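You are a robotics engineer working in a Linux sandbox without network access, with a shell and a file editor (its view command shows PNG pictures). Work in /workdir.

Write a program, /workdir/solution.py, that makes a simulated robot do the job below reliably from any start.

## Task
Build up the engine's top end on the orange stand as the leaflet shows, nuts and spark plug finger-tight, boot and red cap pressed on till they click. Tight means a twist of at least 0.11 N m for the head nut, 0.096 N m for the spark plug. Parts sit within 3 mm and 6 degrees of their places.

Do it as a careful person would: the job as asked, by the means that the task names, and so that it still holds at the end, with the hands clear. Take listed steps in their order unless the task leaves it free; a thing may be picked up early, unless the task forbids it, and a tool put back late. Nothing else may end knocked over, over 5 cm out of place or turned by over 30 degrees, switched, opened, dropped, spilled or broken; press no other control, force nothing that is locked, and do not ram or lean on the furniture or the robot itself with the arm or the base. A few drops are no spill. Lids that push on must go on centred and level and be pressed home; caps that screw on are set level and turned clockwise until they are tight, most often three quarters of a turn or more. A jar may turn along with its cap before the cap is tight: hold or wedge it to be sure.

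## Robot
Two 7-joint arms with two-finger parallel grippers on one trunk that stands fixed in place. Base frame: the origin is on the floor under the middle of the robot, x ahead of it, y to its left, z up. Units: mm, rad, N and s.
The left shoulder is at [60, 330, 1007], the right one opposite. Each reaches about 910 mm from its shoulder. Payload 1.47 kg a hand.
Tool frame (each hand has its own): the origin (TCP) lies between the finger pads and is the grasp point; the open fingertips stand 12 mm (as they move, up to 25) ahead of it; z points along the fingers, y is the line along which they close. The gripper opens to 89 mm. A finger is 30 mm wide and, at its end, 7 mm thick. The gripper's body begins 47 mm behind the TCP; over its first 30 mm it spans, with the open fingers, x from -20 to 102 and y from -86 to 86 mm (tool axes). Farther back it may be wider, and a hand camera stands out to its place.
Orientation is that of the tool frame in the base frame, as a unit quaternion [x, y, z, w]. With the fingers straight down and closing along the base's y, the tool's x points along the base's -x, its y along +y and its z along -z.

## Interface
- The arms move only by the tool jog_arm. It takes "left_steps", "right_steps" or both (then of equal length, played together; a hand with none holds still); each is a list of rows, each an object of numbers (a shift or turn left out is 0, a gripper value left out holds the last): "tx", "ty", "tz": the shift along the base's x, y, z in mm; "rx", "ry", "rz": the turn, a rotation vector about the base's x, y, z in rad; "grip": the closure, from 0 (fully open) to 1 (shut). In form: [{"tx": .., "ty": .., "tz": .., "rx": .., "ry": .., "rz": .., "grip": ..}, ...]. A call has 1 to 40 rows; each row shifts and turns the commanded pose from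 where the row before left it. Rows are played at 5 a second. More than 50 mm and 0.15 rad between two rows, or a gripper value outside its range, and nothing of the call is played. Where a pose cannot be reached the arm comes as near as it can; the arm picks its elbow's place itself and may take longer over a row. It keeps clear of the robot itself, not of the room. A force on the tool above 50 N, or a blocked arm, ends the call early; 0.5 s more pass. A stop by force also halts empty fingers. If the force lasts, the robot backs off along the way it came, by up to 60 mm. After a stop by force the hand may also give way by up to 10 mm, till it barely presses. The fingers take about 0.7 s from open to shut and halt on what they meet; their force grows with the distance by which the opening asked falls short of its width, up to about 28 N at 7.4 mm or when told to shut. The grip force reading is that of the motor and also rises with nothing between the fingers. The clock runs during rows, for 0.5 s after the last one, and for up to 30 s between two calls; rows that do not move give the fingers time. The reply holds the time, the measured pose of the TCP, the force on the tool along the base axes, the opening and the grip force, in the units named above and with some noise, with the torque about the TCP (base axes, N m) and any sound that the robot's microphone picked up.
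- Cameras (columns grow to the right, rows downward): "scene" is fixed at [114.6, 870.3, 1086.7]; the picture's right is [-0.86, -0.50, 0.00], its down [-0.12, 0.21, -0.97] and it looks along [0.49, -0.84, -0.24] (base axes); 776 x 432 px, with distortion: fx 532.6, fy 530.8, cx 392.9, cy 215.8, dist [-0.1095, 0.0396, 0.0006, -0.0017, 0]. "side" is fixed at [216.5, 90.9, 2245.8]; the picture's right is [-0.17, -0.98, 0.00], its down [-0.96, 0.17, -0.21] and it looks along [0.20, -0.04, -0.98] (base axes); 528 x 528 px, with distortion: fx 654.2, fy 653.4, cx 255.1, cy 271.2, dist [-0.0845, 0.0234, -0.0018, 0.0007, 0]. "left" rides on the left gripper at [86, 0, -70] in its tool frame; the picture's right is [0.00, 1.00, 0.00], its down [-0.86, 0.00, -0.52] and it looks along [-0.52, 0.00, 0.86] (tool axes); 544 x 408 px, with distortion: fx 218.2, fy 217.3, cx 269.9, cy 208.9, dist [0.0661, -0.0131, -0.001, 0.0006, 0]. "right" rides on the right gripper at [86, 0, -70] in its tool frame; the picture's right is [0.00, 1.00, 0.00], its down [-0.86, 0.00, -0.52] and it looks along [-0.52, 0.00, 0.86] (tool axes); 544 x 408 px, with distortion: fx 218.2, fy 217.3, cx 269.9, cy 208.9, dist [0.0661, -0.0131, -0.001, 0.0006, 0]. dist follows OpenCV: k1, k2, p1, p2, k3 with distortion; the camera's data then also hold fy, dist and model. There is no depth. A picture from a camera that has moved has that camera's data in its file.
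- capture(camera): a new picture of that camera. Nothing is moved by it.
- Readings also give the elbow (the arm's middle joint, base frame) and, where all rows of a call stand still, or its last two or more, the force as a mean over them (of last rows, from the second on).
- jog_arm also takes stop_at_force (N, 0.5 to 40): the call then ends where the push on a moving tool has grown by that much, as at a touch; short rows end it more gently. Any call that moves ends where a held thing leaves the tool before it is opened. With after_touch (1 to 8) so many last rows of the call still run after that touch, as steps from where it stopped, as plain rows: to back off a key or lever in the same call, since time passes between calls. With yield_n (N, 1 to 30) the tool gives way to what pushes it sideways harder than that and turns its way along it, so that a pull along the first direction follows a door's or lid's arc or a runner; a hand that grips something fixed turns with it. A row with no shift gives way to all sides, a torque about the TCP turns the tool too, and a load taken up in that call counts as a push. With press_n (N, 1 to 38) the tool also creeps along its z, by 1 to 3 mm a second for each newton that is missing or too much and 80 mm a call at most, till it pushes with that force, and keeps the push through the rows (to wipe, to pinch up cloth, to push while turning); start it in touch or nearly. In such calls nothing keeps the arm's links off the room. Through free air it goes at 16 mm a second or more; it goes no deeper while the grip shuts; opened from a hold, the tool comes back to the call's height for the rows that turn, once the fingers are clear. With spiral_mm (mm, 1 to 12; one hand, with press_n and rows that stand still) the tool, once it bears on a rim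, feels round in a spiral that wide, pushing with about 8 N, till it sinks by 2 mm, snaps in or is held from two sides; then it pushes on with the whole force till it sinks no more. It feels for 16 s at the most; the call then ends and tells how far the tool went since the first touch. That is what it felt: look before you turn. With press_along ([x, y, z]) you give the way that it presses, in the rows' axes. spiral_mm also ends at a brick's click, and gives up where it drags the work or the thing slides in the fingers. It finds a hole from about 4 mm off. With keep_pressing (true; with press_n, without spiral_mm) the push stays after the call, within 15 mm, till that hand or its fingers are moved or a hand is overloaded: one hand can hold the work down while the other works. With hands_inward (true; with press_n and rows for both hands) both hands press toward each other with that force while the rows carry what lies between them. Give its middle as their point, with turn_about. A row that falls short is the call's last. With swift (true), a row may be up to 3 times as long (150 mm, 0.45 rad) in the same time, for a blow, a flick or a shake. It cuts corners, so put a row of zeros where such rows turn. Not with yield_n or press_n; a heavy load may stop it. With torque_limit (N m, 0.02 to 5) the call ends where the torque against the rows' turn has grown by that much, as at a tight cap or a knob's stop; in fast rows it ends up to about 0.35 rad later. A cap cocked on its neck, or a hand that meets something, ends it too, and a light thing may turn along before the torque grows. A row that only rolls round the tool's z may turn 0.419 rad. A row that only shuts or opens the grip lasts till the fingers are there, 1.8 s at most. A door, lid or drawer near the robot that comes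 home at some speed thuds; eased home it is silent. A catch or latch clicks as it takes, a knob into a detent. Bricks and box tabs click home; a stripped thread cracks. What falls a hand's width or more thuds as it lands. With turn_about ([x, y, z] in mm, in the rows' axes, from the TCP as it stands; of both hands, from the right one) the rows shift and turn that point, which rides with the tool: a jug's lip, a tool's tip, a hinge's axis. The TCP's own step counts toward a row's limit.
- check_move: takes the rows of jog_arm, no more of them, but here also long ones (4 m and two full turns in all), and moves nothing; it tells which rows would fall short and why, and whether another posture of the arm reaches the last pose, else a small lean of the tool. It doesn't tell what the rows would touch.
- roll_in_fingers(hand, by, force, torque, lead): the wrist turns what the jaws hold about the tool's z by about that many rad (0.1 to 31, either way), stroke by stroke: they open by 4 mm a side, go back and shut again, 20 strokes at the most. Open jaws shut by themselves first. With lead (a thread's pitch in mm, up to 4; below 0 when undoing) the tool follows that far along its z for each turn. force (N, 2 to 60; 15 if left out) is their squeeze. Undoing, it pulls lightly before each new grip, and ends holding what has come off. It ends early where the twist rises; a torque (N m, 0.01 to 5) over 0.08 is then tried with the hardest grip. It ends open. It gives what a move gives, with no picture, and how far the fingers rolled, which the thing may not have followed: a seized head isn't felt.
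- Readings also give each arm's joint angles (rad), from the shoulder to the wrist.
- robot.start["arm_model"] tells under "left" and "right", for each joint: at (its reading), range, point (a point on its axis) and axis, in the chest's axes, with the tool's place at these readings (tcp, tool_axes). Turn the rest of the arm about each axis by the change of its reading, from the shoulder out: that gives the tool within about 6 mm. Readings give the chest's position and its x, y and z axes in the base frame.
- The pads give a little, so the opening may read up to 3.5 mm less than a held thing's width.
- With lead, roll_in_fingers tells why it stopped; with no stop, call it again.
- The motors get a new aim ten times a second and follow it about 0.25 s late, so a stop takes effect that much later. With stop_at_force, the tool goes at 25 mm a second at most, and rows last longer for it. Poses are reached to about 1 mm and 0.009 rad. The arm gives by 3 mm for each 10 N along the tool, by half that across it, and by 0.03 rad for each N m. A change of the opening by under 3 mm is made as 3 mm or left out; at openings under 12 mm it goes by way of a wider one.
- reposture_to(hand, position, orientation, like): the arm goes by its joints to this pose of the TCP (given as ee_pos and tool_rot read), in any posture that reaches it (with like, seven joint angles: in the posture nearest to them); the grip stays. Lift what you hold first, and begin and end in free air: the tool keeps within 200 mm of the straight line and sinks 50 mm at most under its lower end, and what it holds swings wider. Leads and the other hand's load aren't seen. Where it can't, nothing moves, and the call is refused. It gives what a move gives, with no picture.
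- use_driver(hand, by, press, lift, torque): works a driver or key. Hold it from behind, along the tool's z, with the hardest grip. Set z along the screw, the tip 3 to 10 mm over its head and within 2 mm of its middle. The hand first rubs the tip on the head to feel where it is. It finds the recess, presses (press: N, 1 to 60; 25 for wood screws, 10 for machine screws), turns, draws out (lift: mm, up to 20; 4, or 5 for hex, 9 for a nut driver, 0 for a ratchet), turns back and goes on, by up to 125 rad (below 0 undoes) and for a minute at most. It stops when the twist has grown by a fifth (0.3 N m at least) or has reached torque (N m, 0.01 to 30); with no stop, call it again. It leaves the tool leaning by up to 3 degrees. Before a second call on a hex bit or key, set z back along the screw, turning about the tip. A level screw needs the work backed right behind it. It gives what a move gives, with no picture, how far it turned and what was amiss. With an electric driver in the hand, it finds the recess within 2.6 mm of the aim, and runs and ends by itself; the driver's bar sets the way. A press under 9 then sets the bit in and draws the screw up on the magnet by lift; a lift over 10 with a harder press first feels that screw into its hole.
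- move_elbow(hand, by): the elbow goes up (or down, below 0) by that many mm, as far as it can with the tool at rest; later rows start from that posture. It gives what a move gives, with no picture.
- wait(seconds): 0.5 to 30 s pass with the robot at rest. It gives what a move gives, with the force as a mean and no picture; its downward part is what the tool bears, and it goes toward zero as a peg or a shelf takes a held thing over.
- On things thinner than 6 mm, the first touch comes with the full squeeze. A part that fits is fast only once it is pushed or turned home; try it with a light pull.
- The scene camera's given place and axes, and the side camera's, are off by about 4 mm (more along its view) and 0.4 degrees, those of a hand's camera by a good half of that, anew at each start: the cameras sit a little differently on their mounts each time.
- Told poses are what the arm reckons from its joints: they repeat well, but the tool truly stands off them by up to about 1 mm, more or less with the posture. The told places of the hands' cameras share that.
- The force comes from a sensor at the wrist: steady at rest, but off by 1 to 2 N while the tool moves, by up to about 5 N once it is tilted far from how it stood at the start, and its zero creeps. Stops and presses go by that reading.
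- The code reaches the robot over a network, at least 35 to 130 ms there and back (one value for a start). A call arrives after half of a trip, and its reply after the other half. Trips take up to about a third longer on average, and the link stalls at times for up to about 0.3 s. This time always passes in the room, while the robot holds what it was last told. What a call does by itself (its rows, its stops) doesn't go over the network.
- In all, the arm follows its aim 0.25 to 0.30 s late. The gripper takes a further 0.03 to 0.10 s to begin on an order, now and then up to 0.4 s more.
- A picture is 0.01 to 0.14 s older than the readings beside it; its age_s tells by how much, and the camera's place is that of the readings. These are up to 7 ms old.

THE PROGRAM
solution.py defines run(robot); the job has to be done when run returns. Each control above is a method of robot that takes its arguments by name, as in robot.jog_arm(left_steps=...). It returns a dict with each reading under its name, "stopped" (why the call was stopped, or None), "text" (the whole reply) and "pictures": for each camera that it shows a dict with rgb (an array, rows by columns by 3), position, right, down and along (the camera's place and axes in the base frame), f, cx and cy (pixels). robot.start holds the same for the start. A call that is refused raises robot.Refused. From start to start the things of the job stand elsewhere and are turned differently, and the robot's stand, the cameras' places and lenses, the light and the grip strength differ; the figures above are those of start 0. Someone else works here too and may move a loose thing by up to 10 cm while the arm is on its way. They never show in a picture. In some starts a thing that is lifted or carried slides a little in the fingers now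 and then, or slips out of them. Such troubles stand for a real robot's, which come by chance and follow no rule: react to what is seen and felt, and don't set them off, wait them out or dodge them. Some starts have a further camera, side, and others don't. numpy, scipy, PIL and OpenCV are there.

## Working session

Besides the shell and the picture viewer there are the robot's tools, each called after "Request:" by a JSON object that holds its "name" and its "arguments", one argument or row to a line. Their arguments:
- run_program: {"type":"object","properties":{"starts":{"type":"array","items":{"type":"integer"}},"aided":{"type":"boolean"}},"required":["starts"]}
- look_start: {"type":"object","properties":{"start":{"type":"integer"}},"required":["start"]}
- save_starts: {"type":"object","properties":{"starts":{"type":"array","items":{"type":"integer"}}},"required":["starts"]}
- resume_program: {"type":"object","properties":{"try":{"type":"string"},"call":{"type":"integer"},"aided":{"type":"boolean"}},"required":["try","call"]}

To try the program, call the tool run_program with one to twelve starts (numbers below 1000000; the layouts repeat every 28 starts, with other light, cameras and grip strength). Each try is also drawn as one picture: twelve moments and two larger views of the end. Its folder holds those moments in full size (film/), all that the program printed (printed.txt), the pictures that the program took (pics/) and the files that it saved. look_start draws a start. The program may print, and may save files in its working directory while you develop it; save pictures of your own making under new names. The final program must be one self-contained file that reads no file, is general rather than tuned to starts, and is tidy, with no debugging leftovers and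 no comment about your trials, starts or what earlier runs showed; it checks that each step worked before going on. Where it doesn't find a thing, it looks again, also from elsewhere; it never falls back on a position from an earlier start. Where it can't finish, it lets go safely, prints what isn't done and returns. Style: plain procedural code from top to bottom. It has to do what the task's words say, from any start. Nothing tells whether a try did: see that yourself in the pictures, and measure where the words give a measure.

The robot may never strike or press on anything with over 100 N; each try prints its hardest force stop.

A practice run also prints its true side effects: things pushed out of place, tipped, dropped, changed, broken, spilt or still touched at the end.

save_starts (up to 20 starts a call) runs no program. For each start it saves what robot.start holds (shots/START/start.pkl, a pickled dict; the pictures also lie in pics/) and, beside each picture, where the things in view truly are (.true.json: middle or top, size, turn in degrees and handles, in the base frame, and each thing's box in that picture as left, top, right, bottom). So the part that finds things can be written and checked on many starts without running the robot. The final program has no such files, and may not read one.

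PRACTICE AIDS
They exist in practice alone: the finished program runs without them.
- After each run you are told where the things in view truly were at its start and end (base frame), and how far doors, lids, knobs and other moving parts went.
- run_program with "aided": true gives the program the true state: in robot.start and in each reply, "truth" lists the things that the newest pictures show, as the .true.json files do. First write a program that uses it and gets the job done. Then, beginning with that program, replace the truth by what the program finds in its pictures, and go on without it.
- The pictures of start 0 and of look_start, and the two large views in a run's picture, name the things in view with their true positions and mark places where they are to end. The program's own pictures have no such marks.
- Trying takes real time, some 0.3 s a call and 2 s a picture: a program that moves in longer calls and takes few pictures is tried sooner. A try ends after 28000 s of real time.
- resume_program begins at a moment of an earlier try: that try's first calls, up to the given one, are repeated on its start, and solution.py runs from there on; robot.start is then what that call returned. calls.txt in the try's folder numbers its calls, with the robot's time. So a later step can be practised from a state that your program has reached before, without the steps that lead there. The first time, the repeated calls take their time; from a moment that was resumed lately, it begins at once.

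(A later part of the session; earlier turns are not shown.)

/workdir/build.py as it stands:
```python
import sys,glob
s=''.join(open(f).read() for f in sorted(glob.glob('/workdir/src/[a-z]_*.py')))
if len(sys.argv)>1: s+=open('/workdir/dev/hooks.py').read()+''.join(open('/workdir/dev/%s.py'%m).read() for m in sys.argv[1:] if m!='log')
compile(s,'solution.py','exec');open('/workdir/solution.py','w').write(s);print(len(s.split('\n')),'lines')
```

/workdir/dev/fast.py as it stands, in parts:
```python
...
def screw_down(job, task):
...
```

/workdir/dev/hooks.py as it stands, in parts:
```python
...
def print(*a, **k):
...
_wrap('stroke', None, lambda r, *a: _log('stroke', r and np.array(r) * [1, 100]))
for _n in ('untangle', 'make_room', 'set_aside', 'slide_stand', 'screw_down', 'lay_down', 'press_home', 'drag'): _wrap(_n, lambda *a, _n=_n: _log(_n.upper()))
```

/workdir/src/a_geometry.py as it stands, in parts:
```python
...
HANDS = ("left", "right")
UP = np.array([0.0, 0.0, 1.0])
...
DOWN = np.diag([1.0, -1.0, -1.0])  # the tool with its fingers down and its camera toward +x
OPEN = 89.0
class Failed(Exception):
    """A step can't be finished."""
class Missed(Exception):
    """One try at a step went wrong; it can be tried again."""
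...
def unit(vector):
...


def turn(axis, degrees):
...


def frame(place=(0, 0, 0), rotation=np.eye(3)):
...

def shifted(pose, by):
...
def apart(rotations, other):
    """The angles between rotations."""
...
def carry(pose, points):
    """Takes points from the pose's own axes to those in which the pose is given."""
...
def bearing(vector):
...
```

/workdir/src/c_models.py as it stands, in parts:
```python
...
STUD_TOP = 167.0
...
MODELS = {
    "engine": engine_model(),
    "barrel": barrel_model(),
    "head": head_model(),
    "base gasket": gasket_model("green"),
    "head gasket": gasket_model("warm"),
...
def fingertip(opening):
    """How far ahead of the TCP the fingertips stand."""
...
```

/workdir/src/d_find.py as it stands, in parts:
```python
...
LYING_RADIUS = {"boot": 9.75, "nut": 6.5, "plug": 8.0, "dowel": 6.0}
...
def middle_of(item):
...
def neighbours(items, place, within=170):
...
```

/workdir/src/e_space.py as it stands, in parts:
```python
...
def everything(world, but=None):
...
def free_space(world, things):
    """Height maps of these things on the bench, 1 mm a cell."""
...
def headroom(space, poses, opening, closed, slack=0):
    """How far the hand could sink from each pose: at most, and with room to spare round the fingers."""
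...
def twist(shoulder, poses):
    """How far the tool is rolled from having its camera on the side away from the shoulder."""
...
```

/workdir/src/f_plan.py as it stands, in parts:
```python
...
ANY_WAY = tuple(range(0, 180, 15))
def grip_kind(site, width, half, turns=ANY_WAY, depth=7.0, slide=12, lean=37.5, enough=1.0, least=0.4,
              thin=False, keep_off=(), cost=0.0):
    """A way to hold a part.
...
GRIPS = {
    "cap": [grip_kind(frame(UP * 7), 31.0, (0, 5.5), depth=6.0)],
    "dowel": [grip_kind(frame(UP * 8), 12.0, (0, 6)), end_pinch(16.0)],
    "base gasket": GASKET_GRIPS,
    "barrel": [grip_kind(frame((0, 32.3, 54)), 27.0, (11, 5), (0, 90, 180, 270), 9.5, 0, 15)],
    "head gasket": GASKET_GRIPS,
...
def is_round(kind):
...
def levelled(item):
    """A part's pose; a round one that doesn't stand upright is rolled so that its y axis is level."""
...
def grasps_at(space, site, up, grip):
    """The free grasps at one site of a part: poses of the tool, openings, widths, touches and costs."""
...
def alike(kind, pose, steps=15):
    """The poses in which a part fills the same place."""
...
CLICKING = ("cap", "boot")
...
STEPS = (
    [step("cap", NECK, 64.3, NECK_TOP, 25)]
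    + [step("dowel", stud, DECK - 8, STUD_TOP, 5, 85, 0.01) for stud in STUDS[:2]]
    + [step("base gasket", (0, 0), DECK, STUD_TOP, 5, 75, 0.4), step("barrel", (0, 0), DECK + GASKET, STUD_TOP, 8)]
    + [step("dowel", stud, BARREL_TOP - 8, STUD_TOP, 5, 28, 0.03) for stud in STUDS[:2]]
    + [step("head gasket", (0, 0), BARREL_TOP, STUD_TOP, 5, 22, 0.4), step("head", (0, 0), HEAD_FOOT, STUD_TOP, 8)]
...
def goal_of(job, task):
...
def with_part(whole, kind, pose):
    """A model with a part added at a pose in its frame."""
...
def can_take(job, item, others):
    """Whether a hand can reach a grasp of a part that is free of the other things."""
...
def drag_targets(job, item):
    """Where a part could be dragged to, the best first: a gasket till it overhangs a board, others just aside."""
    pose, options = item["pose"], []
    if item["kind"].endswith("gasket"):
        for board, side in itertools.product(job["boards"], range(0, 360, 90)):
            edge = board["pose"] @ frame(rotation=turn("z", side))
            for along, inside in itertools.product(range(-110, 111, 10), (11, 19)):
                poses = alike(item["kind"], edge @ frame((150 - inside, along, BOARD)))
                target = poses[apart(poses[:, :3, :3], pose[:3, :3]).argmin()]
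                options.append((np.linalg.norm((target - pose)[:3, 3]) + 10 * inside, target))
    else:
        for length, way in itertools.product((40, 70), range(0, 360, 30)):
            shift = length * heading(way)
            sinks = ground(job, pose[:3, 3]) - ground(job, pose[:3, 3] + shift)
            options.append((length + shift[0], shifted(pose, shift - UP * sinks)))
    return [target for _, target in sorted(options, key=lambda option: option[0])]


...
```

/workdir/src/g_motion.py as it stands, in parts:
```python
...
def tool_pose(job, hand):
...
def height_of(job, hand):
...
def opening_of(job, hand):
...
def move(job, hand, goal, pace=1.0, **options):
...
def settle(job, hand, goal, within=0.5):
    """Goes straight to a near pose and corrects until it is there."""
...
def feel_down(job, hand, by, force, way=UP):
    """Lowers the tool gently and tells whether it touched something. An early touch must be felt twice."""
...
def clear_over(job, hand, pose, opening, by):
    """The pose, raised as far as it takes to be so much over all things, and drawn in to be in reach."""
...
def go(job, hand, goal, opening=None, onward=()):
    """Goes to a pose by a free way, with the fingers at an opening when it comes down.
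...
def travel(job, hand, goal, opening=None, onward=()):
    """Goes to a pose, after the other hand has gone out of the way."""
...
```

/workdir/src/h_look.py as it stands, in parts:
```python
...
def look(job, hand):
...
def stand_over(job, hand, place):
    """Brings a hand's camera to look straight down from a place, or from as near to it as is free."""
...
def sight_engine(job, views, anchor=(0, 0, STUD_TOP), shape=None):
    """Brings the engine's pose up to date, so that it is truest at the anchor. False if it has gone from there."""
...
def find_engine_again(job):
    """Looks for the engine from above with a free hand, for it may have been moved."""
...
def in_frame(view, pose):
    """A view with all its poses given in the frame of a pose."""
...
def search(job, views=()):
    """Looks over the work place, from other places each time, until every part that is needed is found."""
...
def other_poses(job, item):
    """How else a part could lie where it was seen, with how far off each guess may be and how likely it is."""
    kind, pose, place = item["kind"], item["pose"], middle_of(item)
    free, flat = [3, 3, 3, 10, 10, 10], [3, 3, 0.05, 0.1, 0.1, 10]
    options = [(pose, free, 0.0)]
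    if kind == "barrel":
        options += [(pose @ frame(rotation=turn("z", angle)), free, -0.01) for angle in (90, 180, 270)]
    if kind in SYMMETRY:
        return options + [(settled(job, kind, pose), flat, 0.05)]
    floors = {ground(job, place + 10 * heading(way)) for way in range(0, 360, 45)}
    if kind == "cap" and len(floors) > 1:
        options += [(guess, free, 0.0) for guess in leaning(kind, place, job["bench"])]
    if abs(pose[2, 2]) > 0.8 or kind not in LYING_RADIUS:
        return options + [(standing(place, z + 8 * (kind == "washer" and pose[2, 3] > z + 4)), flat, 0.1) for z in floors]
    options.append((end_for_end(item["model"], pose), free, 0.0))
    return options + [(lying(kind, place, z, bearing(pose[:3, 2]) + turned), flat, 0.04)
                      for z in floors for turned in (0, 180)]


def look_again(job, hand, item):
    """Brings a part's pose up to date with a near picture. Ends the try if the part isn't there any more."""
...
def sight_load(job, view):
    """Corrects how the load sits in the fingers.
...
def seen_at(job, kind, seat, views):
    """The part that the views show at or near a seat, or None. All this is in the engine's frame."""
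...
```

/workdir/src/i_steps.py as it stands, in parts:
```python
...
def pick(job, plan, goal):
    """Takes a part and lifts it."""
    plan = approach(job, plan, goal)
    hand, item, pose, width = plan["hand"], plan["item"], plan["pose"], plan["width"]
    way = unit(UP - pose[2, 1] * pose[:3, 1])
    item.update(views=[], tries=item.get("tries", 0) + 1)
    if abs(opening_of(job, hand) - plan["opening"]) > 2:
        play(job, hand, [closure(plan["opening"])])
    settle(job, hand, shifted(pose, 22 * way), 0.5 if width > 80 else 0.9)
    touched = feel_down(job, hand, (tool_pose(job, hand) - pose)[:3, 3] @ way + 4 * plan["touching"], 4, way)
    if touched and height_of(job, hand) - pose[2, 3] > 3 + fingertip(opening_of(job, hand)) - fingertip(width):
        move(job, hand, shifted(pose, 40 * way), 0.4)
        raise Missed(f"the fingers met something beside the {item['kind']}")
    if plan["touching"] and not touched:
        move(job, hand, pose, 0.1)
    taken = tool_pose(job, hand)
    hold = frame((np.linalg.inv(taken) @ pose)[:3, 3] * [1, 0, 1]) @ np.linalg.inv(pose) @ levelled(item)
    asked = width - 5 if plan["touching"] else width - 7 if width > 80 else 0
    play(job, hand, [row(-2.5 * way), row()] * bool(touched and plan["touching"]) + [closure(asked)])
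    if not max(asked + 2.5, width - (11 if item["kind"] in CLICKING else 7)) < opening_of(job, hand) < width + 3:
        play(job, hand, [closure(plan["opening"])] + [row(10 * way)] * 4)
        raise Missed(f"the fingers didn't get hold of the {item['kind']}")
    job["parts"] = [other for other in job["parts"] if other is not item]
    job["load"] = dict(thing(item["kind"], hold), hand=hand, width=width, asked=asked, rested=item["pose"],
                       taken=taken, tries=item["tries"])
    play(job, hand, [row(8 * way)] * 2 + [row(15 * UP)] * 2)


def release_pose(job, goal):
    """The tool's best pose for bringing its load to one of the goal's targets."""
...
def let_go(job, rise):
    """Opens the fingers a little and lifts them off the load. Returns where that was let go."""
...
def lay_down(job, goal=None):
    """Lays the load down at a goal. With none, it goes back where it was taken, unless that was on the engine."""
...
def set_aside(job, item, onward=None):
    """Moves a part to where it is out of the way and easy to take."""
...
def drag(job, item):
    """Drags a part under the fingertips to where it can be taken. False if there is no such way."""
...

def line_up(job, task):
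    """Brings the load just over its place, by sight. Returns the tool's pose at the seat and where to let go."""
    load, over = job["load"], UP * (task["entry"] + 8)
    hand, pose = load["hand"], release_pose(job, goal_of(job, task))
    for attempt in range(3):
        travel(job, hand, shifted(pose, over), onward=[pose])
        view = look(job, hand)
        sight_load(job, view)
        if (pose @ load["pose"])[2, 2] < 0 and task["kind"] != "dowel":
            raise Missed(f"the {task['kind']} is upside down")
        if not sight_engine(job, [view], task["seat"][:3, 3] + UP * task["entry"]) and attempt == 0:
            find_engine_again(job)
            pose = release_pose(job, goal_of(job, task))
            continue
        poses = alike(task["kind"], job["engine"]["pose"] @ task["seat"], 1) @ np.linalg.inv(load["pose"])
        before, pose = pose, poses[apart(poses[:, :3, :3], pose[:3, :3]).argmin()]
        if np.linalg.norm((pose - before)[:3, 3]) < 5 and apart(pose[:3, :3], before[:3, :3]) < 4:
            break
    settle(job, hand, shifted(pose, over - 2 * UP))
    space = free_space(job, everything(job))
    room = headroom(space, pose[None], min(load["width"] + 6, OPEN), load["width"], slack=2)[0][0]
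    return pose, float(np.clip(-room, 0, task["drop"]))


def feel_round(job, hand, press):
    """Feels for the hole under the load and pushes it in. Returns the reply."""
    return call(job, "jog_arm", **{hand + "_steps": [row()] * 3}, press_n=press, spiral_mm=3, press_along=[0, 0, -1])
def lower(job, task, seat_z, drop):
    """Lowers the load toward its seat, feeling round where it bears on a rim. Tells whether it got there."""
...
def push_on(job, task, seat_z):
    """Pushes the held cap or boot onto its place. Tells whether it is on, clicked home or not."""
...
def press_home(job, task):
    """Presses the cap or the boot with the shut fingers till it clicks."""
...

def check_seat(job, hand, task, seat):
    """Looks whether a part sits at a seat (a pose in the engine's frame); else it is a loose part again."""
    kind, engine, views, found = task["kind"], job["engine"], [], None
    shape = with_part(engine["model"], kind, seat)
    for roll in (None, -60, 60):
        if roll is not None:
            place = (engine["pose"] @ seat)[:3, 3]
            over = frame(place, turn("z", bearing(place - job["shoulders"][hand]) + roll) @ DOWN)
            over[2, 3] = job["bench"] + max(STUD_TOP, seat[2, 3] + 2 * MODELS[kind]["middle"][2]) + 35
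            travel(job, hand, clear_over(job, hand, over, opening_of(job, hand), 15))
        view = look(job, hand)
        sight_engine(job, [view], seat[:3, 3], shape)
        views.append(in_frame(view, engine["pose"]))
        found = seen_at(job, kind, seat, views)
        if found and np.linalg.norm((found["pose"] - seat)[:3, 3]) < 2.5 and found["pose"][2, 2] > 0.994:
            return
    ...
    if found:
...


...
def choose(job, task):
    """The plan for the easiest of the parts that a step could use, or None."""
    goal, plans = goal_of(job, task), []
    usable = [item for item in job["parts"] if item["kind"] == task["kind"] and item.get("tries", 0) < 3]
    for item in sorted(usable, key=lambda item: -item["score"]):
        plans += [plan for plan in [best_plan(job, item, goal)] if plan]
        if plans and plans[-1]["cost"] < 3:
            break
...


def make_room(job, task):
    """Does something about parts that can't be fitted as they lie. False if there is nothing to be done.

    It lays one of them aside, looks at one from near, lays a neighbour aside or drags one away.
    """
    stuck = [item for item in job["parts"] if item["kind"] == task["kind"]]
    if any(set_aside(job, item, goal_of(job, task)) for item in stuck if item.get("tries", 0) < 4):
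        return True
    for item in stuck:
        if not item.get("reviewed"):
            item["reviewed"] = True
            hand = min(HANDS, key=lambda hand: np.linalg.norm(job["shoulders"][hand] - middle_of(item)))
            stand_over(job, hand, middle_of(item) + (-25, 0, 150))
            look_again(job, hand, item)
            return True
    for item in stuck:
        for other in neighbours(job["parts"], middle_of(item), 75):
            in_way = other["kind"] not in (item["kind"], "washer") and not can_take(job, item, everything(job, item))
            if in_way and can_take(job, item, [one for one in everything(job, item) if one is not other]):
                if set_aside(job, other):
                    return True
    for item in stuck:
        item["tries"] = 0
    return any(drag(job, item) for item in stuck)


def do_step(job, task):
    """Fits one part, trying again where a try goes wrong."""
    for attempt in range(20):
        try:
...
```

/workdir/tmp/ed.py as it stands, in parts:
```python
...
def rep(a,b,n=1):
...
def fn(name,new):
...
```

```bash
cd /workdir; cat dev/x0.py dev/x1.py dev/n.py dev/upto.py dev/t_flush.py; cd tmp; cat lib.py; cat p9.py; ./lg 024_start51 "STEP 3" | head -40; grep -n "" ../runs/024_start51/calls.txt | sed -n 1,5p
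```

```text
import numpy as np, cv2, pickle, os
from scipy.spatial.transform import Rotation as Rot
S={}
def upd(r):
    S.update({k:v for k,v in r.items() if k!='pictures'}); return r
def pose(h): return np.array(S[h+'_ee_pos']), Rot.from_quat(S[h+'_tool_rot']).as_matrix()
def rz(a): return Rot.from_euler('z',a,degrees=True).as_matrix()
def ry(a): return Rot.from_euler('y',a,degrees=True).as_matrix()
def rx(a): return Rot.from_euler('x',a,degrees=True).as_matrix()
DOWN=np.diag([-1.,1,-1])
def move(robot,h,p,R=None,grip=None,step=45,**kw):
    p0,R0=pose(h)
    if R is None: R=R0
    d=np.array(p,float)-p0; w=Rot.from_matrix(R@R0.T).as_rotvec()
    n=int(max(1,np.ceil(np.linalg.norm(d)/step),np.ceil(np.linalg.norm(w)/0.14)))
    row=dict(zip(('tx','ty','tz','rx','ry','rz'),map(float,np.r_[d,w]/n)))
    if grip is not None: row['grip']=grip
    r=upd(robot.jog_arm(**{h+'_steps':[row]*n},**kw))
    p1,R1=pose(h)
    print(h,'->',np.round(p,1),'err',np.round(p1-p,1),np.round(Rot.from_matrix(R1@R.T).as_rotvec(),3),r['stopped'],S['time'],S[h+'_joint angles'],list(r.get('pictures',{})))
    return r
CAM=np.array([86.,0,-70])
def camat(robot,h,c,R):
    move(robot,h,np.array(c)-R@CAM,R)
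    return robot.capture(camera=h)
import numpy as np, cv2, pickle, os, time
from scipy.spatial.transform import Rotation as Rot
np.set_printoptions(precision=2,suppress=True,linewidth=200)
S={};RB=[None]
LOG=open('log.txt','a',buffering=1)
def log(*a): print(*a,file=LOG)
def upd(r):
    S.update({k:v for k,v in r.items() if k!='pictures'}); return r
def pose(h): return np.array(S[h+'_ee_pos']), Rot.from_quat(S[h+'_tool_rot']).as_matrix()
def rz(a): return Rot.from_euler('z',a,degrees=True).as_matrix()
def ry(a): return Rot.from_euler('y',a,degrees=True).as_matrix()
DOWN=np.diag([-1.,1,-1])
def tool(camaz,lean=0):
    "camera toward azimuth camaz; lean>0: camera on top"
    return rz(camaz)@ry(-lean)@np.diag([1.,-1,-1])
def extra(r):
    return ' | '.join(l for l in r['text'].split('\n') if not l.startswith(('left_','right_','time','chest','left joints','right joints'))).split('; the commanded')[0]
def show(h,r,tag=''):
    log(tag,S['time'],pose(h)[0],'F',S[h+'_ft_force'],'M',S[h+'_moment'],'op',S[h+'_opening'],S[h+'_gripper_force'],extra(r))
def jog(h,rows,tag='',**kw):
    r=upd(RB[0].jog_arm(**{h+'_steps':rows},**kw))
    if tag is not None: show(h,r,tag)
    return r
def row(d=(0,0,0),w=(0,0,0),**k): return dict(zip(('tx','ty','tz','rx','ry','rz'),map(float,np.r_[d,w])),**k)
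def move(h,p,R=None,op=None,step=45,tag=None,**kw):
    p0,R0=pose(h)
    if R is None: R=R0
    if p is None: p=p0
    d=np.array(p,float)-p0; w=Rot.from_matrix(R@R0.T).as_rotvec()
    n=int(min(40,max(1,np.ceil(np.linalg.norm(d)/step),np.ceil(np.linalg.norm(w)/0.14))))
    rw=row(d/n,w/n)
    if op is not None: rw['grip']=float(np.clip(1-op/89,0,1))
    r=jog(h,[rw]*n,tag,**kw)
    e=pose(h)[0]-p
    if np.linalg.norm(e)>8 and tag is None: show(h,r,f'SHORT {e} {S[h+"_joint angles"]}')
    return r
def fine(h,p,R=None):
    R=pose(h)[1] if R is None else R
    move(h,p,R);move(h,p,R)
def rel(h,d,**kw): return move(h,pose(h)[0]+d,**kw)
def grip(h,op,tag='grip'): return jog(h,[{'grip':float(np.clip(1-op/89,0,1))}],tag)
def cap(c): return RB[0].capture(camera=c)['pictures'][c]
def wait(h,tag='wait'):
    r=upd(RB[0].wait(seconds=0.5));show(h,r,tag)
def tip(op): return 25-13*(op/89)**2
def truth(n): return [t for t in RB[0].capture(camera='side')['truth'] if t['name']==n]
def turn(h,p,azs,lean=0):
    for a in azs[:-1]: move(h,p,tool(a))
    move(h,p,tool(azs[-1],lean))
ENG=[678.0,-9.4,-84.]
def engine(x,y,z=0): return np.r_[ENG[:2],z]+rz(ENG[2])@[x,y,0]
def q(R): return [float(v) for v in Rot.from_matrix(R).as_quat()]
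def repost(h,p,R):
    r=upd(RB[0].reposture_to(hand=h,position=[float(v) for v in p],orientation=q(R)));show(h,r,'repost');log(S[h+'_joint angles'])
def tr(*names):
    T=RB[0].capture(camera='side')['truth']
    for t in T:
        if t['name'] in names: log('   T',t['name'],t['centre'],t['yaw'],t['tilt'],t['foot_top_z'])
    return [t for t in T if t['name'] in names]
def drag(d):
    L='left';move('right',[400,-350,1080])
    turn(L,[560,50,1000],[270,6],10)
    R=tool(6,10);p=engine(0,0,858)
    grip(L,62,None);fine(L,engine(0,0,945),R);move(L,p,R,step=10,stop_at_force=8)
    grip(L,0,None);rel(L,d,step=10);grip(L,62,None);ENG[:2]=pose(L)[0][:2];rel(L,[0,0,110]);log('engine',ENG);tr('crankcase')

UPTO=5
_do = do_step
def do_step(job, task):
    if len(STEPS) - len(job['to do']) >= UPTO: raise Failed('partial test')
    _do(job, task)
def finish(job): pass
def bring_in_reach(job):
    for kind in ('washer', 'base gasket', 'head gasket'):
        item = next(i for i in job['parts'] if i['kind'] == kind)
        for k in range(4 if kind == 'washer' else 3):
            try:
                places = free_places(job, everything(job, item), 55 if 'gask' in kind else 15, 45)
                goal = {"targets": np.array([frame(p, turn('z', a)) for p in places for a in range(0, 360, 30)]), "entry": 30, "drop": 4.0, "drop cost": 0.3}
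                plan = best_plan(job, item, goal)
                if not plan: print('no plan', kind); break
                pick(job, plan, goal); w = job['load']['width']; lay_down(job, goal)
                item = job['parts'][-1]; print('moved', kind, w)
            except Missed as e: print(kind, e)
    raise Failed('test')
def finish(job): pass
import sys,glob,json,pickle,time
sys.path.insert(0,'/workdir/tmp')
for _f in sorted(glob.glob('/workdir/src/[a-z]_*.py')): exec(compile(open(_f).read(),_f,'exec'))
import geo,truth as TR
np.set_printoptions(precision=2,suppress=True,linewidth=200)
def toolpose(st,h): return frame(st[h+'_ee_pos'],Rotation.from_quat(st[h+'_tool_rot']).as_matrix())
def survey_views(s,pat='runs/012_start%d/pics/0*%s.png'):
    st=geo.start(s);V=[]
    for h in HANDS:
        P=[geo.load(f) for f in sorted(glob.glob('/workdir/'+pat%(s,h)))]
        told=np.linalg.inv(toolpose(st,h))@told_eye(st['pictures'][h])
        m=true_mount(P,told,88.8);cast=np.median([colour_cast(p['rgb']) for p in P[1:]],0)
        for p in P[1:]:
            tool=told_eye(p)@np.linalg.inv(told)
            v=make_view(p,tool@m,cast,[thing('hand',tool,model(finger_solids(88.8)))]);v['rgb']=p['rgb'];v['fix']=np.linalg.inv(told)@m;V.append(v)
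    return V
def draw(view,items,scale=1,box=None,others=()):
    im=view['rgb'][:,:,::-1];o=np.zeros(2)
    if box is not None:
        c,r=box;im=cv2.getRectSubPix(np.ascontiguousarray(im),(2*r+1,2*r+1),(float(c[0]),float(c[1])));o=np.array(c)-r
    im=cv2.resize(im,None,fx=scale,fy=scale,interpolation=cv2.INTER_CUBIC);im=(255*(im/255.)**.8).astype(np.uint8)
    for it in items:
        if not it['model']['edges']: 
            for b in it['model']['solids']: cv2.polylines(im,[cv2.convexHull(((pixels(view,carry(it['pose'],b['corners']))-o+.5)*scale-.5).round().astype(np.int32))],True,(255,255,0),1)
            continue
        p=edge_points(view,it['model'],it['pose'],others)[0]
        for u in (pixels(view,carry(it['pose'],p))-o+.5)*scale-.5: cv2.circle(im,tuple(u.round().astype(int).tolist()),1 if scale>2.5 else 0,(255,0,255),-1)
    return im
def closeup(view,it,half,out=260,others=()):
    m=middle_of(it);r=int(half*218/np.linalg.norm(m-view['eye'][:3,3]))
    im=draw(view,[it],out/(2*r+1),(pixels(view,m[None])[0],r),others);return cv2.resize(im,(out,out))
def sheet(ims,cols,f='/workdir/tmp/a.png'):
    ims=list(ims)
    while len(ims)%cols: ims.append(ims[0]*0)
    cv2.imwrite(f,np.vstack([np.hstack(ims[i:i+cols]) for i in range(0,len(ims),cols)]))
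NAMES={'barrel':'cylinder barrel','head':'cylinder head','base gasket':'base gasket','head gasket':'head gasket','nut':'head nut','washer':'copper washer','dowel':'hollow dowel','plug':'spark plug','boot':'plug boot','cap':'filler cap'}
def views_from(s,files):
    st=geo.start(s%28 if s<28 else s%28);M={};V=[]
    for h in HANDS:
        P=[geo.load(f) for f in sorted(glob.glob('/workdir/runs/012_start%d/pics/0*%s.png'%(s,h)))]
        told=np.linalg.inv(toolpose(st,h))@told_eye(st['pictures'][h]);M[h]=told,true_mount(P,told,88.8),np.median([colour_cast(p['rgb']) for p in P[1:]],0)
    for f in files:
        p=geo.load(f);told,m,cast=M['left' if 'left' in f.split('/')[-1] else 'right'];tool=told_eye(p)@np.linalg.inv(told)
        v=make_view(p,tool@m,cast,[thing('hand',tool,model(finger_solids(88.8)))]);v['rgb']=p['rgb'];v['f']=f;V.append(v)
    return V
def loadlook(f):
    d=pickle.load(open(f,'rb'));d['shot']['picture']['rgb']=cv2.imdecode(d['shot']['picture']['rgb'],1);return d
def lookview(d,job=None):
    v=view_of(job or d['job'],d['shot']);v['rgb']=d['shot']['picture']['rgb'];return v
def relink(job):
    job["floor"]=free_space(job,job["boards"])["bare"]
    for k in job['parts']: k['model']=MODELS[k['kind']];k['views']=[]
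    return job
def worldof(s):
    f=[f for f in sorted(glob.glob('/workdir/runs/0*_start*/world.pkl')) if int(f.split('start')[1].split('/')[0])%28==s][-1]
    return relink(pickle.load(open(f,'rb'))),f[:-9]
def compare(s,job):
    T=TR.things(s);e,a=TR.engine(s);p=job['engine']['pose'];L=['%d E%s a%.1f'%(s,(p[:3,3]-np.r_[e,740]).round(1),wrapped(bearing(p[:3,0])-np.degrees(a)))]
    for it in job['parts']:
        k=it['kind'];m=middle_of(it)+(it['pose'][:3,0]*6 if k=='barrel' else 0);c=[t for t in T if t['name']==NAMES.get(k,k)];t=min(c,key=lambda t:np.linalg.norm(t['centre']-m)) if c else None
        tilt=np.degrees(np.arccos(it['pose'][2,2]));x=''
        if t and np.linalg.norm(m-t['centre'])<15:
            d=m-t['centre'];da=wrapped(bearing(it['pose'][:3,2])-t['yaw']+90) if k=='nut' else wrapped(bearing(it['pose'][:3,0])-t['yaw'])
            da={'barrel':da,'nut':da,'head':wrapped(2*da)/2}.get(k,wrapped(4*da)/4 if 'gask' in k else 0)
            if np.abs(d).max()>2.5: x+=' d%s'%d.round()
            if abs(tilt-t['tilt'])>6: x+=' t%d/%d'%(tilt,t['tilt'])
            if abs(da)>5: x+=' a%d'%da
        elif k in('dowel','washer','barrel','head','base gasket','head gasket'): x+=' FALSE%s'%m.round()
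        elif k in('plug','boot','nut') and abs(tilt-90)>12: x+=' t%d'%tilt
        if x or it['score']<.4: L.append('%s %d%s'%(k,100*it['score'],x))
    L+=['%s%s'%(c['kind'],(c['model']['corners'].min(0)[:2]-e).round()) for c in job['clutter'] if c['kind']=='leaflet']+['boards %d'%len(job['boards'])]+['LACK '+k for k in WANTED if lacking(job,k)]
    print(' | '.join(L))
from p1 import *
def last(run):
    f=sorted(glob.glob('/workdir/runs/%s/look*.pkl'%run))[-1];return relink(pickle.load(open(f,'rb'))['job'])
def rep(job,kinds):
    E=job['engine']['pose']
    for it in job['parts']:
        if it['kind'] in kinds:
            t0=time.time();p=plan_drag(job,it);task=[t for t in job['to do'] if t['kind']==it['kind']][0]
            print(it['kind'],middle_of(it),'eng',carry(np.linalg.inv(E),middle_of(it)).round(),'axis',it['pose'][:3,2]@E[:3,:3],'take',can_take(job,it,everything(job,it)),desc(best_plan(job,it,goal_of(job,task)),job),'drag',p and (p[0],p[2][:3,2],(p[3]-it['pose'])[:3,3]),'%.1fs'%(time.time()-t0))
if __name__=='__main__':
    rep(last('023_start31'),['nut']);rep(last('023_start45'),['head gasket'])
    job,d=worldof(5);job['to do']=list(STEPS);job['banned']={'left':[],'right':[]};rep(job,['nut'])
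    job,d=worldof(26);job['to do']=list(STEPS);job['banned']={'left':[],'right':[]};rep(job,['nut'])
 STEP 3 base gasket t 216.1 real 397
#27 again base gasket 0.88 [690.5 454.7 754.5] az125.2 tilt4.8 d [-0.1 -0.1 -0.2] T[690. 455. 754.] y-145 t5
#28 again base gasket 0.88 [690.4 454.7 754.5] az125.1 tilt4.8 d [-0.1 -0. -0.] T[690. 455. 754.] y-145 t5
#29 load 0.74/0.74/0.74 d [-0.6 0.5 -0.3] a0.6 [663.5 103.9 917.8] T[663. 104. 917.] y-91 t0
 lower to 837.9 drop 45.6
 .239 l j13 [665.5 136.3 885.8] ln0 tw16 F [0.5, 0.2, 0.2] Mz -0.01 op 20.0 @13: FORCE
 .240 l j1 [665.6 136.3 885.7] ln0 tw16 F [-0.8, 0.6, 2.9] Mz -0.02 op 20.0 
 .246 l j3 [662.6 135.8 885.7] ln0 tw17 F [1.6, -0.1, 0.6] Mz -0.02 op 20.0 went [-3.2, -0.7, -0.1] | @3: SANK
 lowered True
#30 seen base gasket ['0.71/0.66', '0.64/0.68'] [0.1 -0.6 3.1] az1.2 tilt5.8 T[664. 104. 821.] y-89 t6
#31 seen base gasket ['0.65/0.66', '0.62/0.68'] [-0. -0.6 2.8] az0.9 tilt5.5 T[664. 104. 821.] y-89 t6
#32 seen base gasket ['0.67/0.67', '0.64/0.68'] [0.1 -0.7 2.8] az1.2 tilt5.4 T[664. 104. 821.] y-89 t6
## the base gasket isn't seen in its place; trying again
 plan base gasket None
 MAKE_ROOM
 SET_ASIDE
 plan base gasket None
 plan base gasket None
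#33 again base gasket 0.82 [665.1 102.6 820.1] az-89.1 tilt4.3 d [1.9 -0.8 0.4] T[664. 104. 821.] y-89 t6
 plan base gasket None
 MAKE_ROOM
 SET_ASIDE
 plan base gasket None
 plan base gasket None
 DRAG
 .271 l j5 [663.6 101.9 843.5] ln4 tw22 F [0.8, 0.0, 0.3] Mz 0.0 op 61.6 @5: FORCE
## the base gasket isn't where it was seen; trying again
 search {'base gasket': 1}
## stopped: no base gasket can be found
## not done: base gasket, barrel, dowel, dowel, head gasket, head, washer, washer, washer, washer, nut, nut, nut, nut, plug, boot
1:1 0.2 s check_move
2:2 6.2 s jog_arm
3:3 6.4 s check_move
4:4 12.3 s jog_arm
5:5 12.4 s capture
```

```bash
cd /workdir/tmp; cat > e18.py <<'EOF'
from ed import *
# G5
rep('''bearing(pose[:3, 2]) + turned), flat, 0.04)
                      for z in floors for turned in (0, 180)]''','''bearing(pose[:3, 2]) + turned), flat, 0.04 if kind == "plug" else 0.08)
                      for z in floors for turned in (0, 180)]''')
# G3
fn('grasps','''
def rough_grips(item):
    """Level pinches across a small part in every direction. It may turn in them, so they serve only to lay it aside."""
    corners, back = carry(item["pose"], item["model"]["corners"]), np.linalg.inv(levelled(item))
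    sites = [frame(middle_of(item), turn("z", angle)) for angle in ANY_WAY]
    return [grip_kind(back @ site, np.ptp(corners @ site[:3, 1]).round(), (2, 2), (0,), 5.0, 9, 45, cost=3.0)
            for site in sites]


def grasps(space, item, like=None):
    """The free grasps of a part; with like, only those that close much as that pose of the tool does."""
    found, rolls = [], is_round(item["kind"])
    for grip in GRIPS[item["kind"]] + (rough_grips(item) if item.get("rough") else []):
        for angle in grip["turns"]:
            site = levelled(item) @ frame(rotation=turn("z", angle)) @ grip["site"]
            up = unit(UP - site[2, 1] * site[:3, 1]) if rolls else site[:3, 2]
            if abs(site[2, 1]) < (0.55 if rolls else 0.35) and (like is None or abs(site[:3, 1] @ like[:3, 1]) > 0.97):
                found += grasps_at(space, site, up, grip)
    return found
''')
rep('''    if not max(asked + 2.5, width - (11 if item["kind"] in CLICKING else 7)) < opening_of(job, hand) < width + 3:''',
'''    least = 8 if item.get("rough") else max(asked + 2.5, width - (11 if item["kind"] in CLICKING else 7))
    if not least < opening_of(job, hand) < width + 3:''')
rep('''    usable = [item for item in job["parts"] if item["kind"] == task["kind"] and item.get("tries", 0) < 3]
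''','''    usable = [item for item in job["parts"]
              if item["kind"] == task["kind"] and item.get("tries", 0) < 3 and not item.get("rough")]
''')
fn('make_room','''
def make_room(job, task):
    """Does something about parts that can't be fitted as they lie. False if there is nothing to be done.

    It lays one of them aside, looks at one from near, lays a neighbour aside, takes one roughly or drags one away.
    """
    stuck = [item for item in job["parts"] if item["kind"] == task["kind"]]
    if any(set_aside(job, item, goal_of(job, task)) for item in stuck if item.get("tries", 0) < 4):
        return True
    for item in stuck:
        if not item.get("reviewed"):
            item["reviewed"] = True
            hand = min(HANDS, key=lambda hand: np.linalg.norm(job["shoulders"][hand] - middle_of(item)))
            stand_over(job, hand, middle_of(item) + (-25, 0, 150))
            look_again(job, hand, item)
            return True
    for item in stuck:
        for other in neighbours(job["parts"], middle_of(item), 75):
            in_way = other["kind"] not in (item["kind"], "washer") and not can_take(job, item, everything(job, item))
            if in_way and can_take(job, item, [one for one in everything(job, item) if one is not other]):
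                if set_aside(job, other):
                    return True
    for item in stuck:
        item["tries"] = 0
        if item["kind"] in LYING_RADIUS and not item.get("rough"):
            item["rough"] = True
            return True
    return any(drag(job, item) for item in stuck if middle_of(item)[2] < job["bench"] + 40)
''')
rep('''itertools.product((40, 70), range(0, 360, 30))''','''itertools.product((40, 70, 120), range(0, 360, 30))''')
# G4
fn('line_up','''
def line_up(job, task):
    """Brings the load just over its place, by sight. Returns the tool's pose at the seat and where to let go."""
    load, over = job["load"], UP * (task["entry"] + 8)
    hand, pose = load["hand"], release_pose(job, goal_of(job, task))
    for attempt in range(5):
        travel(job, hand, shifted(pose, over), onward=[pose])
        view = look(job, hand)
        sight_load(job, view)
        if (pose @ load["pose"])[2, 2] < 0 and task["kind"] != "dowel":
            raise Missed(f"the {task['kind']} is upside down")
        if not sight_engine(job, [view], task["seat"][:3, 3] + UP * task["entry"]) and attempt == 0:
            find_engine_again(job)
            pose = release_pose(job, goal_of(job, task))
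            continue
        poses = alike(task["kind"], job["engine"]["pose"] @ task["seat"], 1) @ np.linalg.inv(load["pose"])
        before, pose = pose, poses[apart(poses[:, :3, :3], pose[:3, :3]).argmin()]
        space = free_space(job, everything(job))
        drop = -headroom(space, pose[None], min(load["width"] + 6, OPEN), load["width"], slack=2)[0][0]
        if drop > task["drop"] + 4:
            pose = release_pose(job, goal_of(job, task))
        elif np.linalg.norm((pose - before)[:3, 3]) < 5 + attempt and apart(pose[:3, :3], before[:3, :3]) < 4 + attempt:
            settle(job, hand, shifted(pose, over - 2 * UP))
            return pose, float(np.clip(drop, 0, task["drop"]))
    raise Missed(f"the {task['kind']} can't be lined up")
''')
# G1, G2
fn('put','''
def rub_home(job, task):
    """Rubs a gasket that hangs on a dowel down into its place, under the fingertips."""
    hand, seat = job["turner"], job["engine"]["pose"] @ task["seat"]
    poses = alike(task["kind"], seat) @ frame(UP * (task["entry"] + fingertip(62) + 10), DOWN)
    pose = poses[np.abs(twist(job["shoulders"][hand], poses)).argmin()]
    travel(job, hand, pose, 62)
    settle(job, hand, pose, 0.9)
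    feel_down(job, hand, task["entry"] + 10, 3)
    feel_round(job, hand, task["press"])
    move(job, hand, pose, 0.4)


def put(job, task):
    """Brings the load into its place on the engine and lets go of it."""
    hand = job["load"]["hand"]
    for _ in range(3):
        pose, drop = line_up(job, task)
        if push_on(job, task, pose[2, 3]) if task["kind"] in CLICKING else lower(job, task, pose[2, 3], drop):
            let_go(job, min(pose[2, 3] + task["entry"] + 35 - height_of(job, hand), 70))
            return
        now = tool_pose(job, hand)
        move(job, hand, shifted(now, UP * (pose[2, 3] + task["entry"] + 8 - now[2, 3])), 0.3)
    raise Missed(f"the {task['kind']} doesn't go into its place")
''')
fn('check_seat','''
def check_seat(job, hand, task, seat, rolls=(None, -60, 60)):
    """Looks whether a part sits at a seat (a pose in the engine's frame); else it is a loose part again.

    It looks with the tool rolled so far from facing outward; for None, from where the hand is.
    """
    kind, engine, views, found = task["kind"], job["engine"], [], None
    shape = with_part(engine["model"], kind, seat)
    for roll in rolls:
        if roll is not None:
            place = (engine["pose"] @ seat)[:3, 3]
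            over = frame(place, turn("z", bearing(place - job["shoulders"][hand]) + roll) @ DOWN)
            over[2, 3] = job["bench"] + max(STUD_TOP, seat[2, 3] + 2 * MODELS[kind]["middle"][2]) + 35
            travel(job, hand, clear_over(job, hand, over, opening_of(job, hand), 15))
        view = look(job, hand)
        sight_engine(job, [view], seat[:3, 3], shape)
        views.append(in_frame(view, engine["pose"]))
        found = seen_at(job, kind, seat, views)
        if found and np.linalg.norm((found["pose"] - seat)[:3, 3]) < 2.5 and found["pose"][2, 2] > 0.994:
            return
        on_studs = found and np.linalg.norm((found["pose"] - seat)[:2, 3]) < 3
        if on_studs and kind == "washer":
            return  # the nut takes it down
        if on_studs and kind.endswith("gasket") and roll != rolls[-1]:
            rub_home(job, task)
            views = []
    if found:
        job["parts"].append(dict(found, pose=engine["pose"] @ found["pose"], views=[]))
    raise Missed(f"the {kind} isn't seen in its place")
''')
fn('do_step','''
def install(job, task, plan):
    """Takes a part, puts it in its place and makes it fast. One that slips out over its place may fall into it."""
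    pick(job, plan, goal_of(job, task))
    hand, job["clicked"] = job["load"]["hand"], False
    try:
        put(job, task)
    except Missed as reason:
        away = (tool_pose(job, hand) - job["engine"]["pose"] @ task["seat"])[:2, 3]
        if job["load"] or np.linalg.norm(away) > 60:
            raise
        print(f"{reason} over its place")
        check_seat(job, hand, task, task["seat"], (0, -60, 60))
    if task["kind"] in CLICKING and not job["clicked"]:
        hand = job["turner"]
        press_home(job, task)
    if task["kind"] in ("nut", "plug"):
        screw_down(job, task)
    else:
        check_seat(job, hand, task, task["seat"])
    job["engine"]["model"] = with_part(job["engine"]["model"], task["kind"], task["tight"])


def do_step(job, task):
    """Fits one part, trying again where a try goes wrong."""
    dead_ends = 0
    for attempt in range(24):
        try:
            if job["load"]:
                lay_down(job)
            if attempt in (9, 17) or not any(item["kind"] == task["kind"] for item in job["parts"]):
                search(job)
            if not any(item["kind"] == task["kind"] for item in job["parts"]):
                raise Failed(f"no {task['kind']} can be found")
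            plan = choose(job, task)
            if plan:
                install(job, task, plan)
                return
            if not make_room(job, task):
                dead_ends += 1
                if dead_ends > 3:
                    break
                search(job)
        except Missed as reason:
            print(f"{reason}; trying again")
    raise Failed(f"the {task['kind']} couldn't be fitted")
''')
rep("'press_home', 'drag')","'press_home', 'drag', 'rub_home')")
EOF
python e18.py; cat > mkres.py <<'EOF'
"""mkres RUN PKL 'python body'  -> dev/resume.py (state embedded)"""
import sys,pickle,base64,zlib
d=pickle.load(open('/workdir/runs/%s/%s.pkl'%(sys.argv[1],sys.argv[2]),'rb'));job=d.get('job',d)
body='\n'.join('        '+l for l in sys.argv[3].split('\n'))
open('/workdir/dev/resume.py','w').write('''
def run(robot):
    import base64, zlib
    job = _pk.loads(zlib.decompress(base64.b64decode(%r)))
    job['robot'] = robot; job['now'].update(robot.start)
    for k in job['parts']: k['model'] = MODELS[k['kind']]; k['views'] = []
    job['to do'] = STEPS[len(STEPS) - len(job['to do']):]; task = job['to do'][0]
    try:
%s
    except (Failed, Missed) as e: print('ended: %%s' %% e)
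'''%(base64.b64encode(zlib.compress(pickle.dumps(job))).decode(),body))
print(job['now']['time'],len(job['to do']),[k for k in job])
EOF
python mkres.py 024_start51 look030 'check_seat(job, "left", task, task["seat"])'; awk '$2>245 && $2<256' ../runs/024_start51/calls.txt; cd ..; python build.py resume
```

```text
248.5 16 ['now', 'load', 'clicked', 'cameras', 'to do', 'shoulders', 'banned', 'mistakes', 'offsets', 'bench', 'low', 'high', 'engine', 'boards', 'clutter', 'parts', 'centre', 'floor', 'turner']
149 245.8 s jog_arm
150 248.5 s jog_arm
151 248.6 s capture
152 248.9 s check_move
153 252.4 s jog_arm
154 252.5 s capture
155 252.8 s check_move
2245 lines
```

Request:
{"name": "resume_program", "arguments": {
  "try": "024_start51",
  "call": 150,
  "aided": true
}}

```text
start 51: the program ran to its end; ended at 268 s after 11 calls; force stops 0; side effects: none; picture: runs/025_start51/film.png
truly, at the start (base frame, mm): crankcase middle [760.0, 91.0, 823.0], turned -91.0 degrees; base gasket middle [690.0, 455.0, 754.0], turned -145.0 degrees; cylinder barrel middle [826.0, 242.0, 779.0], turned -172.0 degrees; hollow dowel middle [649.0, 229.0, 757.0], turned 91.0 degrees; hollow dowel middle [623.0, 316.0, 757.0], turned -142.0 degrees; hollow dowel middle [591.0, 197.0, 757.0], turned 48.0 degrees; hollow dowel middle [618.0, 369.0, 757.0], turned 157.0 degrees; head gasket middle [775.0, -312.0, 754.0], turned -33.0 degrees; cylinder head middle [744.0, -135.0, 762.0], turned -88.0 degrees; copper washer middle [655.0, -82.0, 758.0], turned -90.0 degrees; copper washer middle [655.0, -142.0, 758.0], turned -90.0 degrees; copper washer middle [655.0, -202.0, 758.0], turned -90.0 degrees; copper washer middle [655.0, -262.0, 758.0], turned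 -90.0 degrees; head nut middle [765.0, -52.0, 755.0], turned 15.0 degrees; head nut middle [526.0, -293.0, 746.0], turned -150.0 degrees; head nut middle [669.0, -315.0, 755.0], turned -110.0 degrees
truly, at the end (base frame, mm): crankcase middle [650.0, 104.0, 823.0], turned -91.0 degrees; base gasket middle [665.0, 104.0, 817.0], turned -90.0 degrees; cylinder barrel middle [826.0, 242.0, 779.0], turned -172.0 degrees; hollow dowel middle [649.0, 229.0, 757.0], turned 91.0 degrees; hollow dowel middle [697.0, 136.0, 816.0], turned -141.0 degrees; hollow dowel middle [591.0, 197.0, 757.0], turned 48.0 degrees; hollow dowel middle [632.0, 72.0, 816.0], turned 166.0 degrees; head gasket middle [775.0, -312.0, 754.0], turned -33.0 degrees; cylinder head middle [744.0, -135.0, 762.0], turned -88.0 degrees; copper washer middle [655.0, -82.0, 758.0], turned -90.0 degrees; copper washer middle [655.0, -142.0, 758.0], turned -90.0 degrees; copper washer middle [655.0, -202.0, 758.0], turned -90.0 degrees; copper washer middle [655.0, -262.0, 758.0], turned -90.0 degrees; head nut middle [765.0, -52.0, 755.0], turned 15.0 degrees; head nut middle [526.0, -293.0, 746.0], turned -150.0 degrees; head nut middle [669.0, -315.0, 755.0], turned -110.0 degrees
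```

```bash
cd /workdir; cut -c1-200 runs/025_start51/log.txt; cd tmp; ./lg 024_start61 "STEP 13" | grep -v "plan nut None" | head -60 | cut -c1-140
```

```text
 look 1 ['check_seat']
 engine 0.60 0.80 [664.2 103.8 740.2] az-90.8 tilt0.0 raw [664.1 103.7 740.3] az-90.8 tilt0.1
 seen base gasket ['0.70/0.66', '0.62/0.69'] [ 0.1 -0.8  2.8] az1.2 tilt5.7 T[664. 104. 821.] y-89 t6
 RUB_HOME
  .251 l j5 [664.5 103.6 938.3] ln0 tw20 F [0.7, 0.1, -0.2] Mz -0.02 op 61.6 J [-0.3  1.3  0.5] 
  .256 l j26 [664.7 104.7 858.1] ln0 tw20 F [-2.0, 1.1, -0.9] Mz -0.06 op 61.6 J [-0.3  1.1  0.5] stopped in row 22 (left hand): FORCE
  .258 l j6 [664.7 104.3 852.5] ln0 tw20 F [0.1, 0.4, -0.1] Mz -0.02 op 61.6 J [-0.3  1.1  0.5] stopped in row 5 (left hand): FORCE
  .259 l j4 [664.6 104.  851.5] ln0 tw20 F [0.2, 0.2, -0.5] Mz -0.01 op 61.6 J [-0.3  1.1  0.5] stopped in row 2 (left hand): FORCE
  .262 l j3 [664.2 104.4 838.8] ln0 tw19 F [0.2, 0.2, 1.0] Mz -0.02 op 61.6 J [-0.3  1.1  0.5] the left tool went since the first touch: [-1.0, 0.4, -12.8] | stopped in row 3 (left hand): it sank and 
  .264 l j6 [663.9 103.1 936.8] ln0 tw20 F [0.6, 0.2, -0.3] Mz -0.01 op 61.6 J [-0.3  1.3  0.5] 
 .268 l j14 [664.3 104.2 943. ] ln0 tw-60 F [0.5, 0.3, 0.0] Mz -0.02 op 61.6 J [-0.5  1.4 -0.8] 
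 look 2 ['check_seat']
 engine 0.76 0.76 [664.7 103.  740.2] az-90.9 tilt0.0 raw [664.7 102.9 740. ] az-90.9 tilt0.0
 seen base gasket ['0.72/0.65', '0.53/0.66'] [ 0.4  0.4 -0.2] az0.7 tilt0.5 T[665. 104. 817.] y-90 t0
 STEP 13 nut t 523.8 real 940
#73 again nut 0.92 [669.8 -283.1 755.8] az-99.8 tilt90.0 d [0.6 0.4 -0.] T[665. -317. 755.] y-131 t90
#74 again nut 0.87 [669.6 -283.4 755.7] az-99.0 tilt90.0 d [-0.2 -0.4 -0.] T[665. -317. 755.] y-131 t90
#75 load 0.64/0.66/0.41 d [-0.1 -0. -0.1] a0.5 [689.7 129. 929.4] T[761. -25. 753.] y4 t59
 engine 0.54 0.04 [661.4 94.4 740.3] az94.6 tilt0.0 raw [661.5 94.5 740.3] az94.6 tilt0.0
 lower to 923.8 drop 0.3
 .549 r j4 [673.2 116.9 924.] ln82 tw-1 F [0.7, 0.2, 0.7] Mz 0.06 op 14.9 @4: FORCE
 lowered True
## fitted: nut
 STEP 14 nut t 551.1 real 991
#76 again nut 0.89 [664. -317.2 757.7] az139.6 tilt88.1 d [-0.2 1.2 0.1] T[665. -317. 755.] y-131 t90
#77 again nut 0.81 [663.9 -317.7 755.7] az139.7 tilt90.0 d [-0.1 -0.5 -1.9] T[665. -317. 755.] y-131 t90
#78 load 0.70/0.70/0.40 d [-0.2 0.2 -0.1] a0.5 [631.9 60. 928.8] T[632. 61. 928.] y124 t0
 lower to 920.9 drop 0.1
 .576 r j4 [616. 49. 921.2] ln90 tw0 F [0.6, 0.6, 0.6] Mz 0.0 op 14.9 @4: FORCE
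 lowered True
## fitted: nut
 STEP 15 nut t 578.8 real 1039
 MAKE_ROOM
 SET_ASIDE
 SET_ASIDE
 LAY_DOWN
#81 again nut 0.94 [670. -113.3 755.8] az31.4 tilt90.0 d [0. -0.3 -0.] T[670. -113. 755.] y122 t90
#82 again nut 0.92 [670.2 -113.2 755.9] az31.7 tilt85.9 d [0.2 0.1 0.2] T[670. -113. 755.] y122 t90
#83 load 0.74/0.64/0.63 d [0.1 -0. 0.1] a0.3 [626.9 122.1 929.6] T[627. 122. 929.] y-175 t4
 lower to 921.8 drop 0.5
 .624 r j4 [611.7 113. 921.4] ln86 tw-4 F [0.6, 0.4, 1.4] Mz 0.04 op 14.9 @4: FORCE
 lowered True
## fitted: nut
 STEP 16 nut t 626.3 real 1115
 MAKE_ROOM
 SET_ASIDE
#84 again nut 0.91 [760.8 -26.2 751.1] az-87.5 tilt57.7 d [0. -0.2 0.1] T[761. -25. 753.] y4 t59
 MAKE_ROOM
 SET_ASIDE
 DRAG
 .638 r j5 [760.9 -26.3 791.9] ln30 tw7 F [1.0, 0.4, 1.1] Mz 0.03 op 4.7 @5: FORCE
#87 again nut 0.94 [758.4 -17. 747.1] az-126.1 tilt81.5 d [3.7 3.9 -6.9] T[758. -16. 746.] y142 t90
## the nut can't be taken as it lies; trying again
 MAKE_ROOM
 SET_ASIDE
#88 again nut 0.95 [758. -17.1 745.4] az-126.9 tilt81.4 d [-0.4 -0.1 -1.7] T[758. -16. 746.] y142 t90
 MAKE_ROOM
 SET_ASIDE
 DRAG
 search {}
 MAKE_ROOM
 SET_ASIDE
 DRAG
 search {}
 MAKE_ROOM
 SET_ASIDE
 DRAG
 search {}
 MAKE_ROOM
 SET_ASIDE
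 DRAG
 search {}
 search {}
 MAKE_ROOM
```

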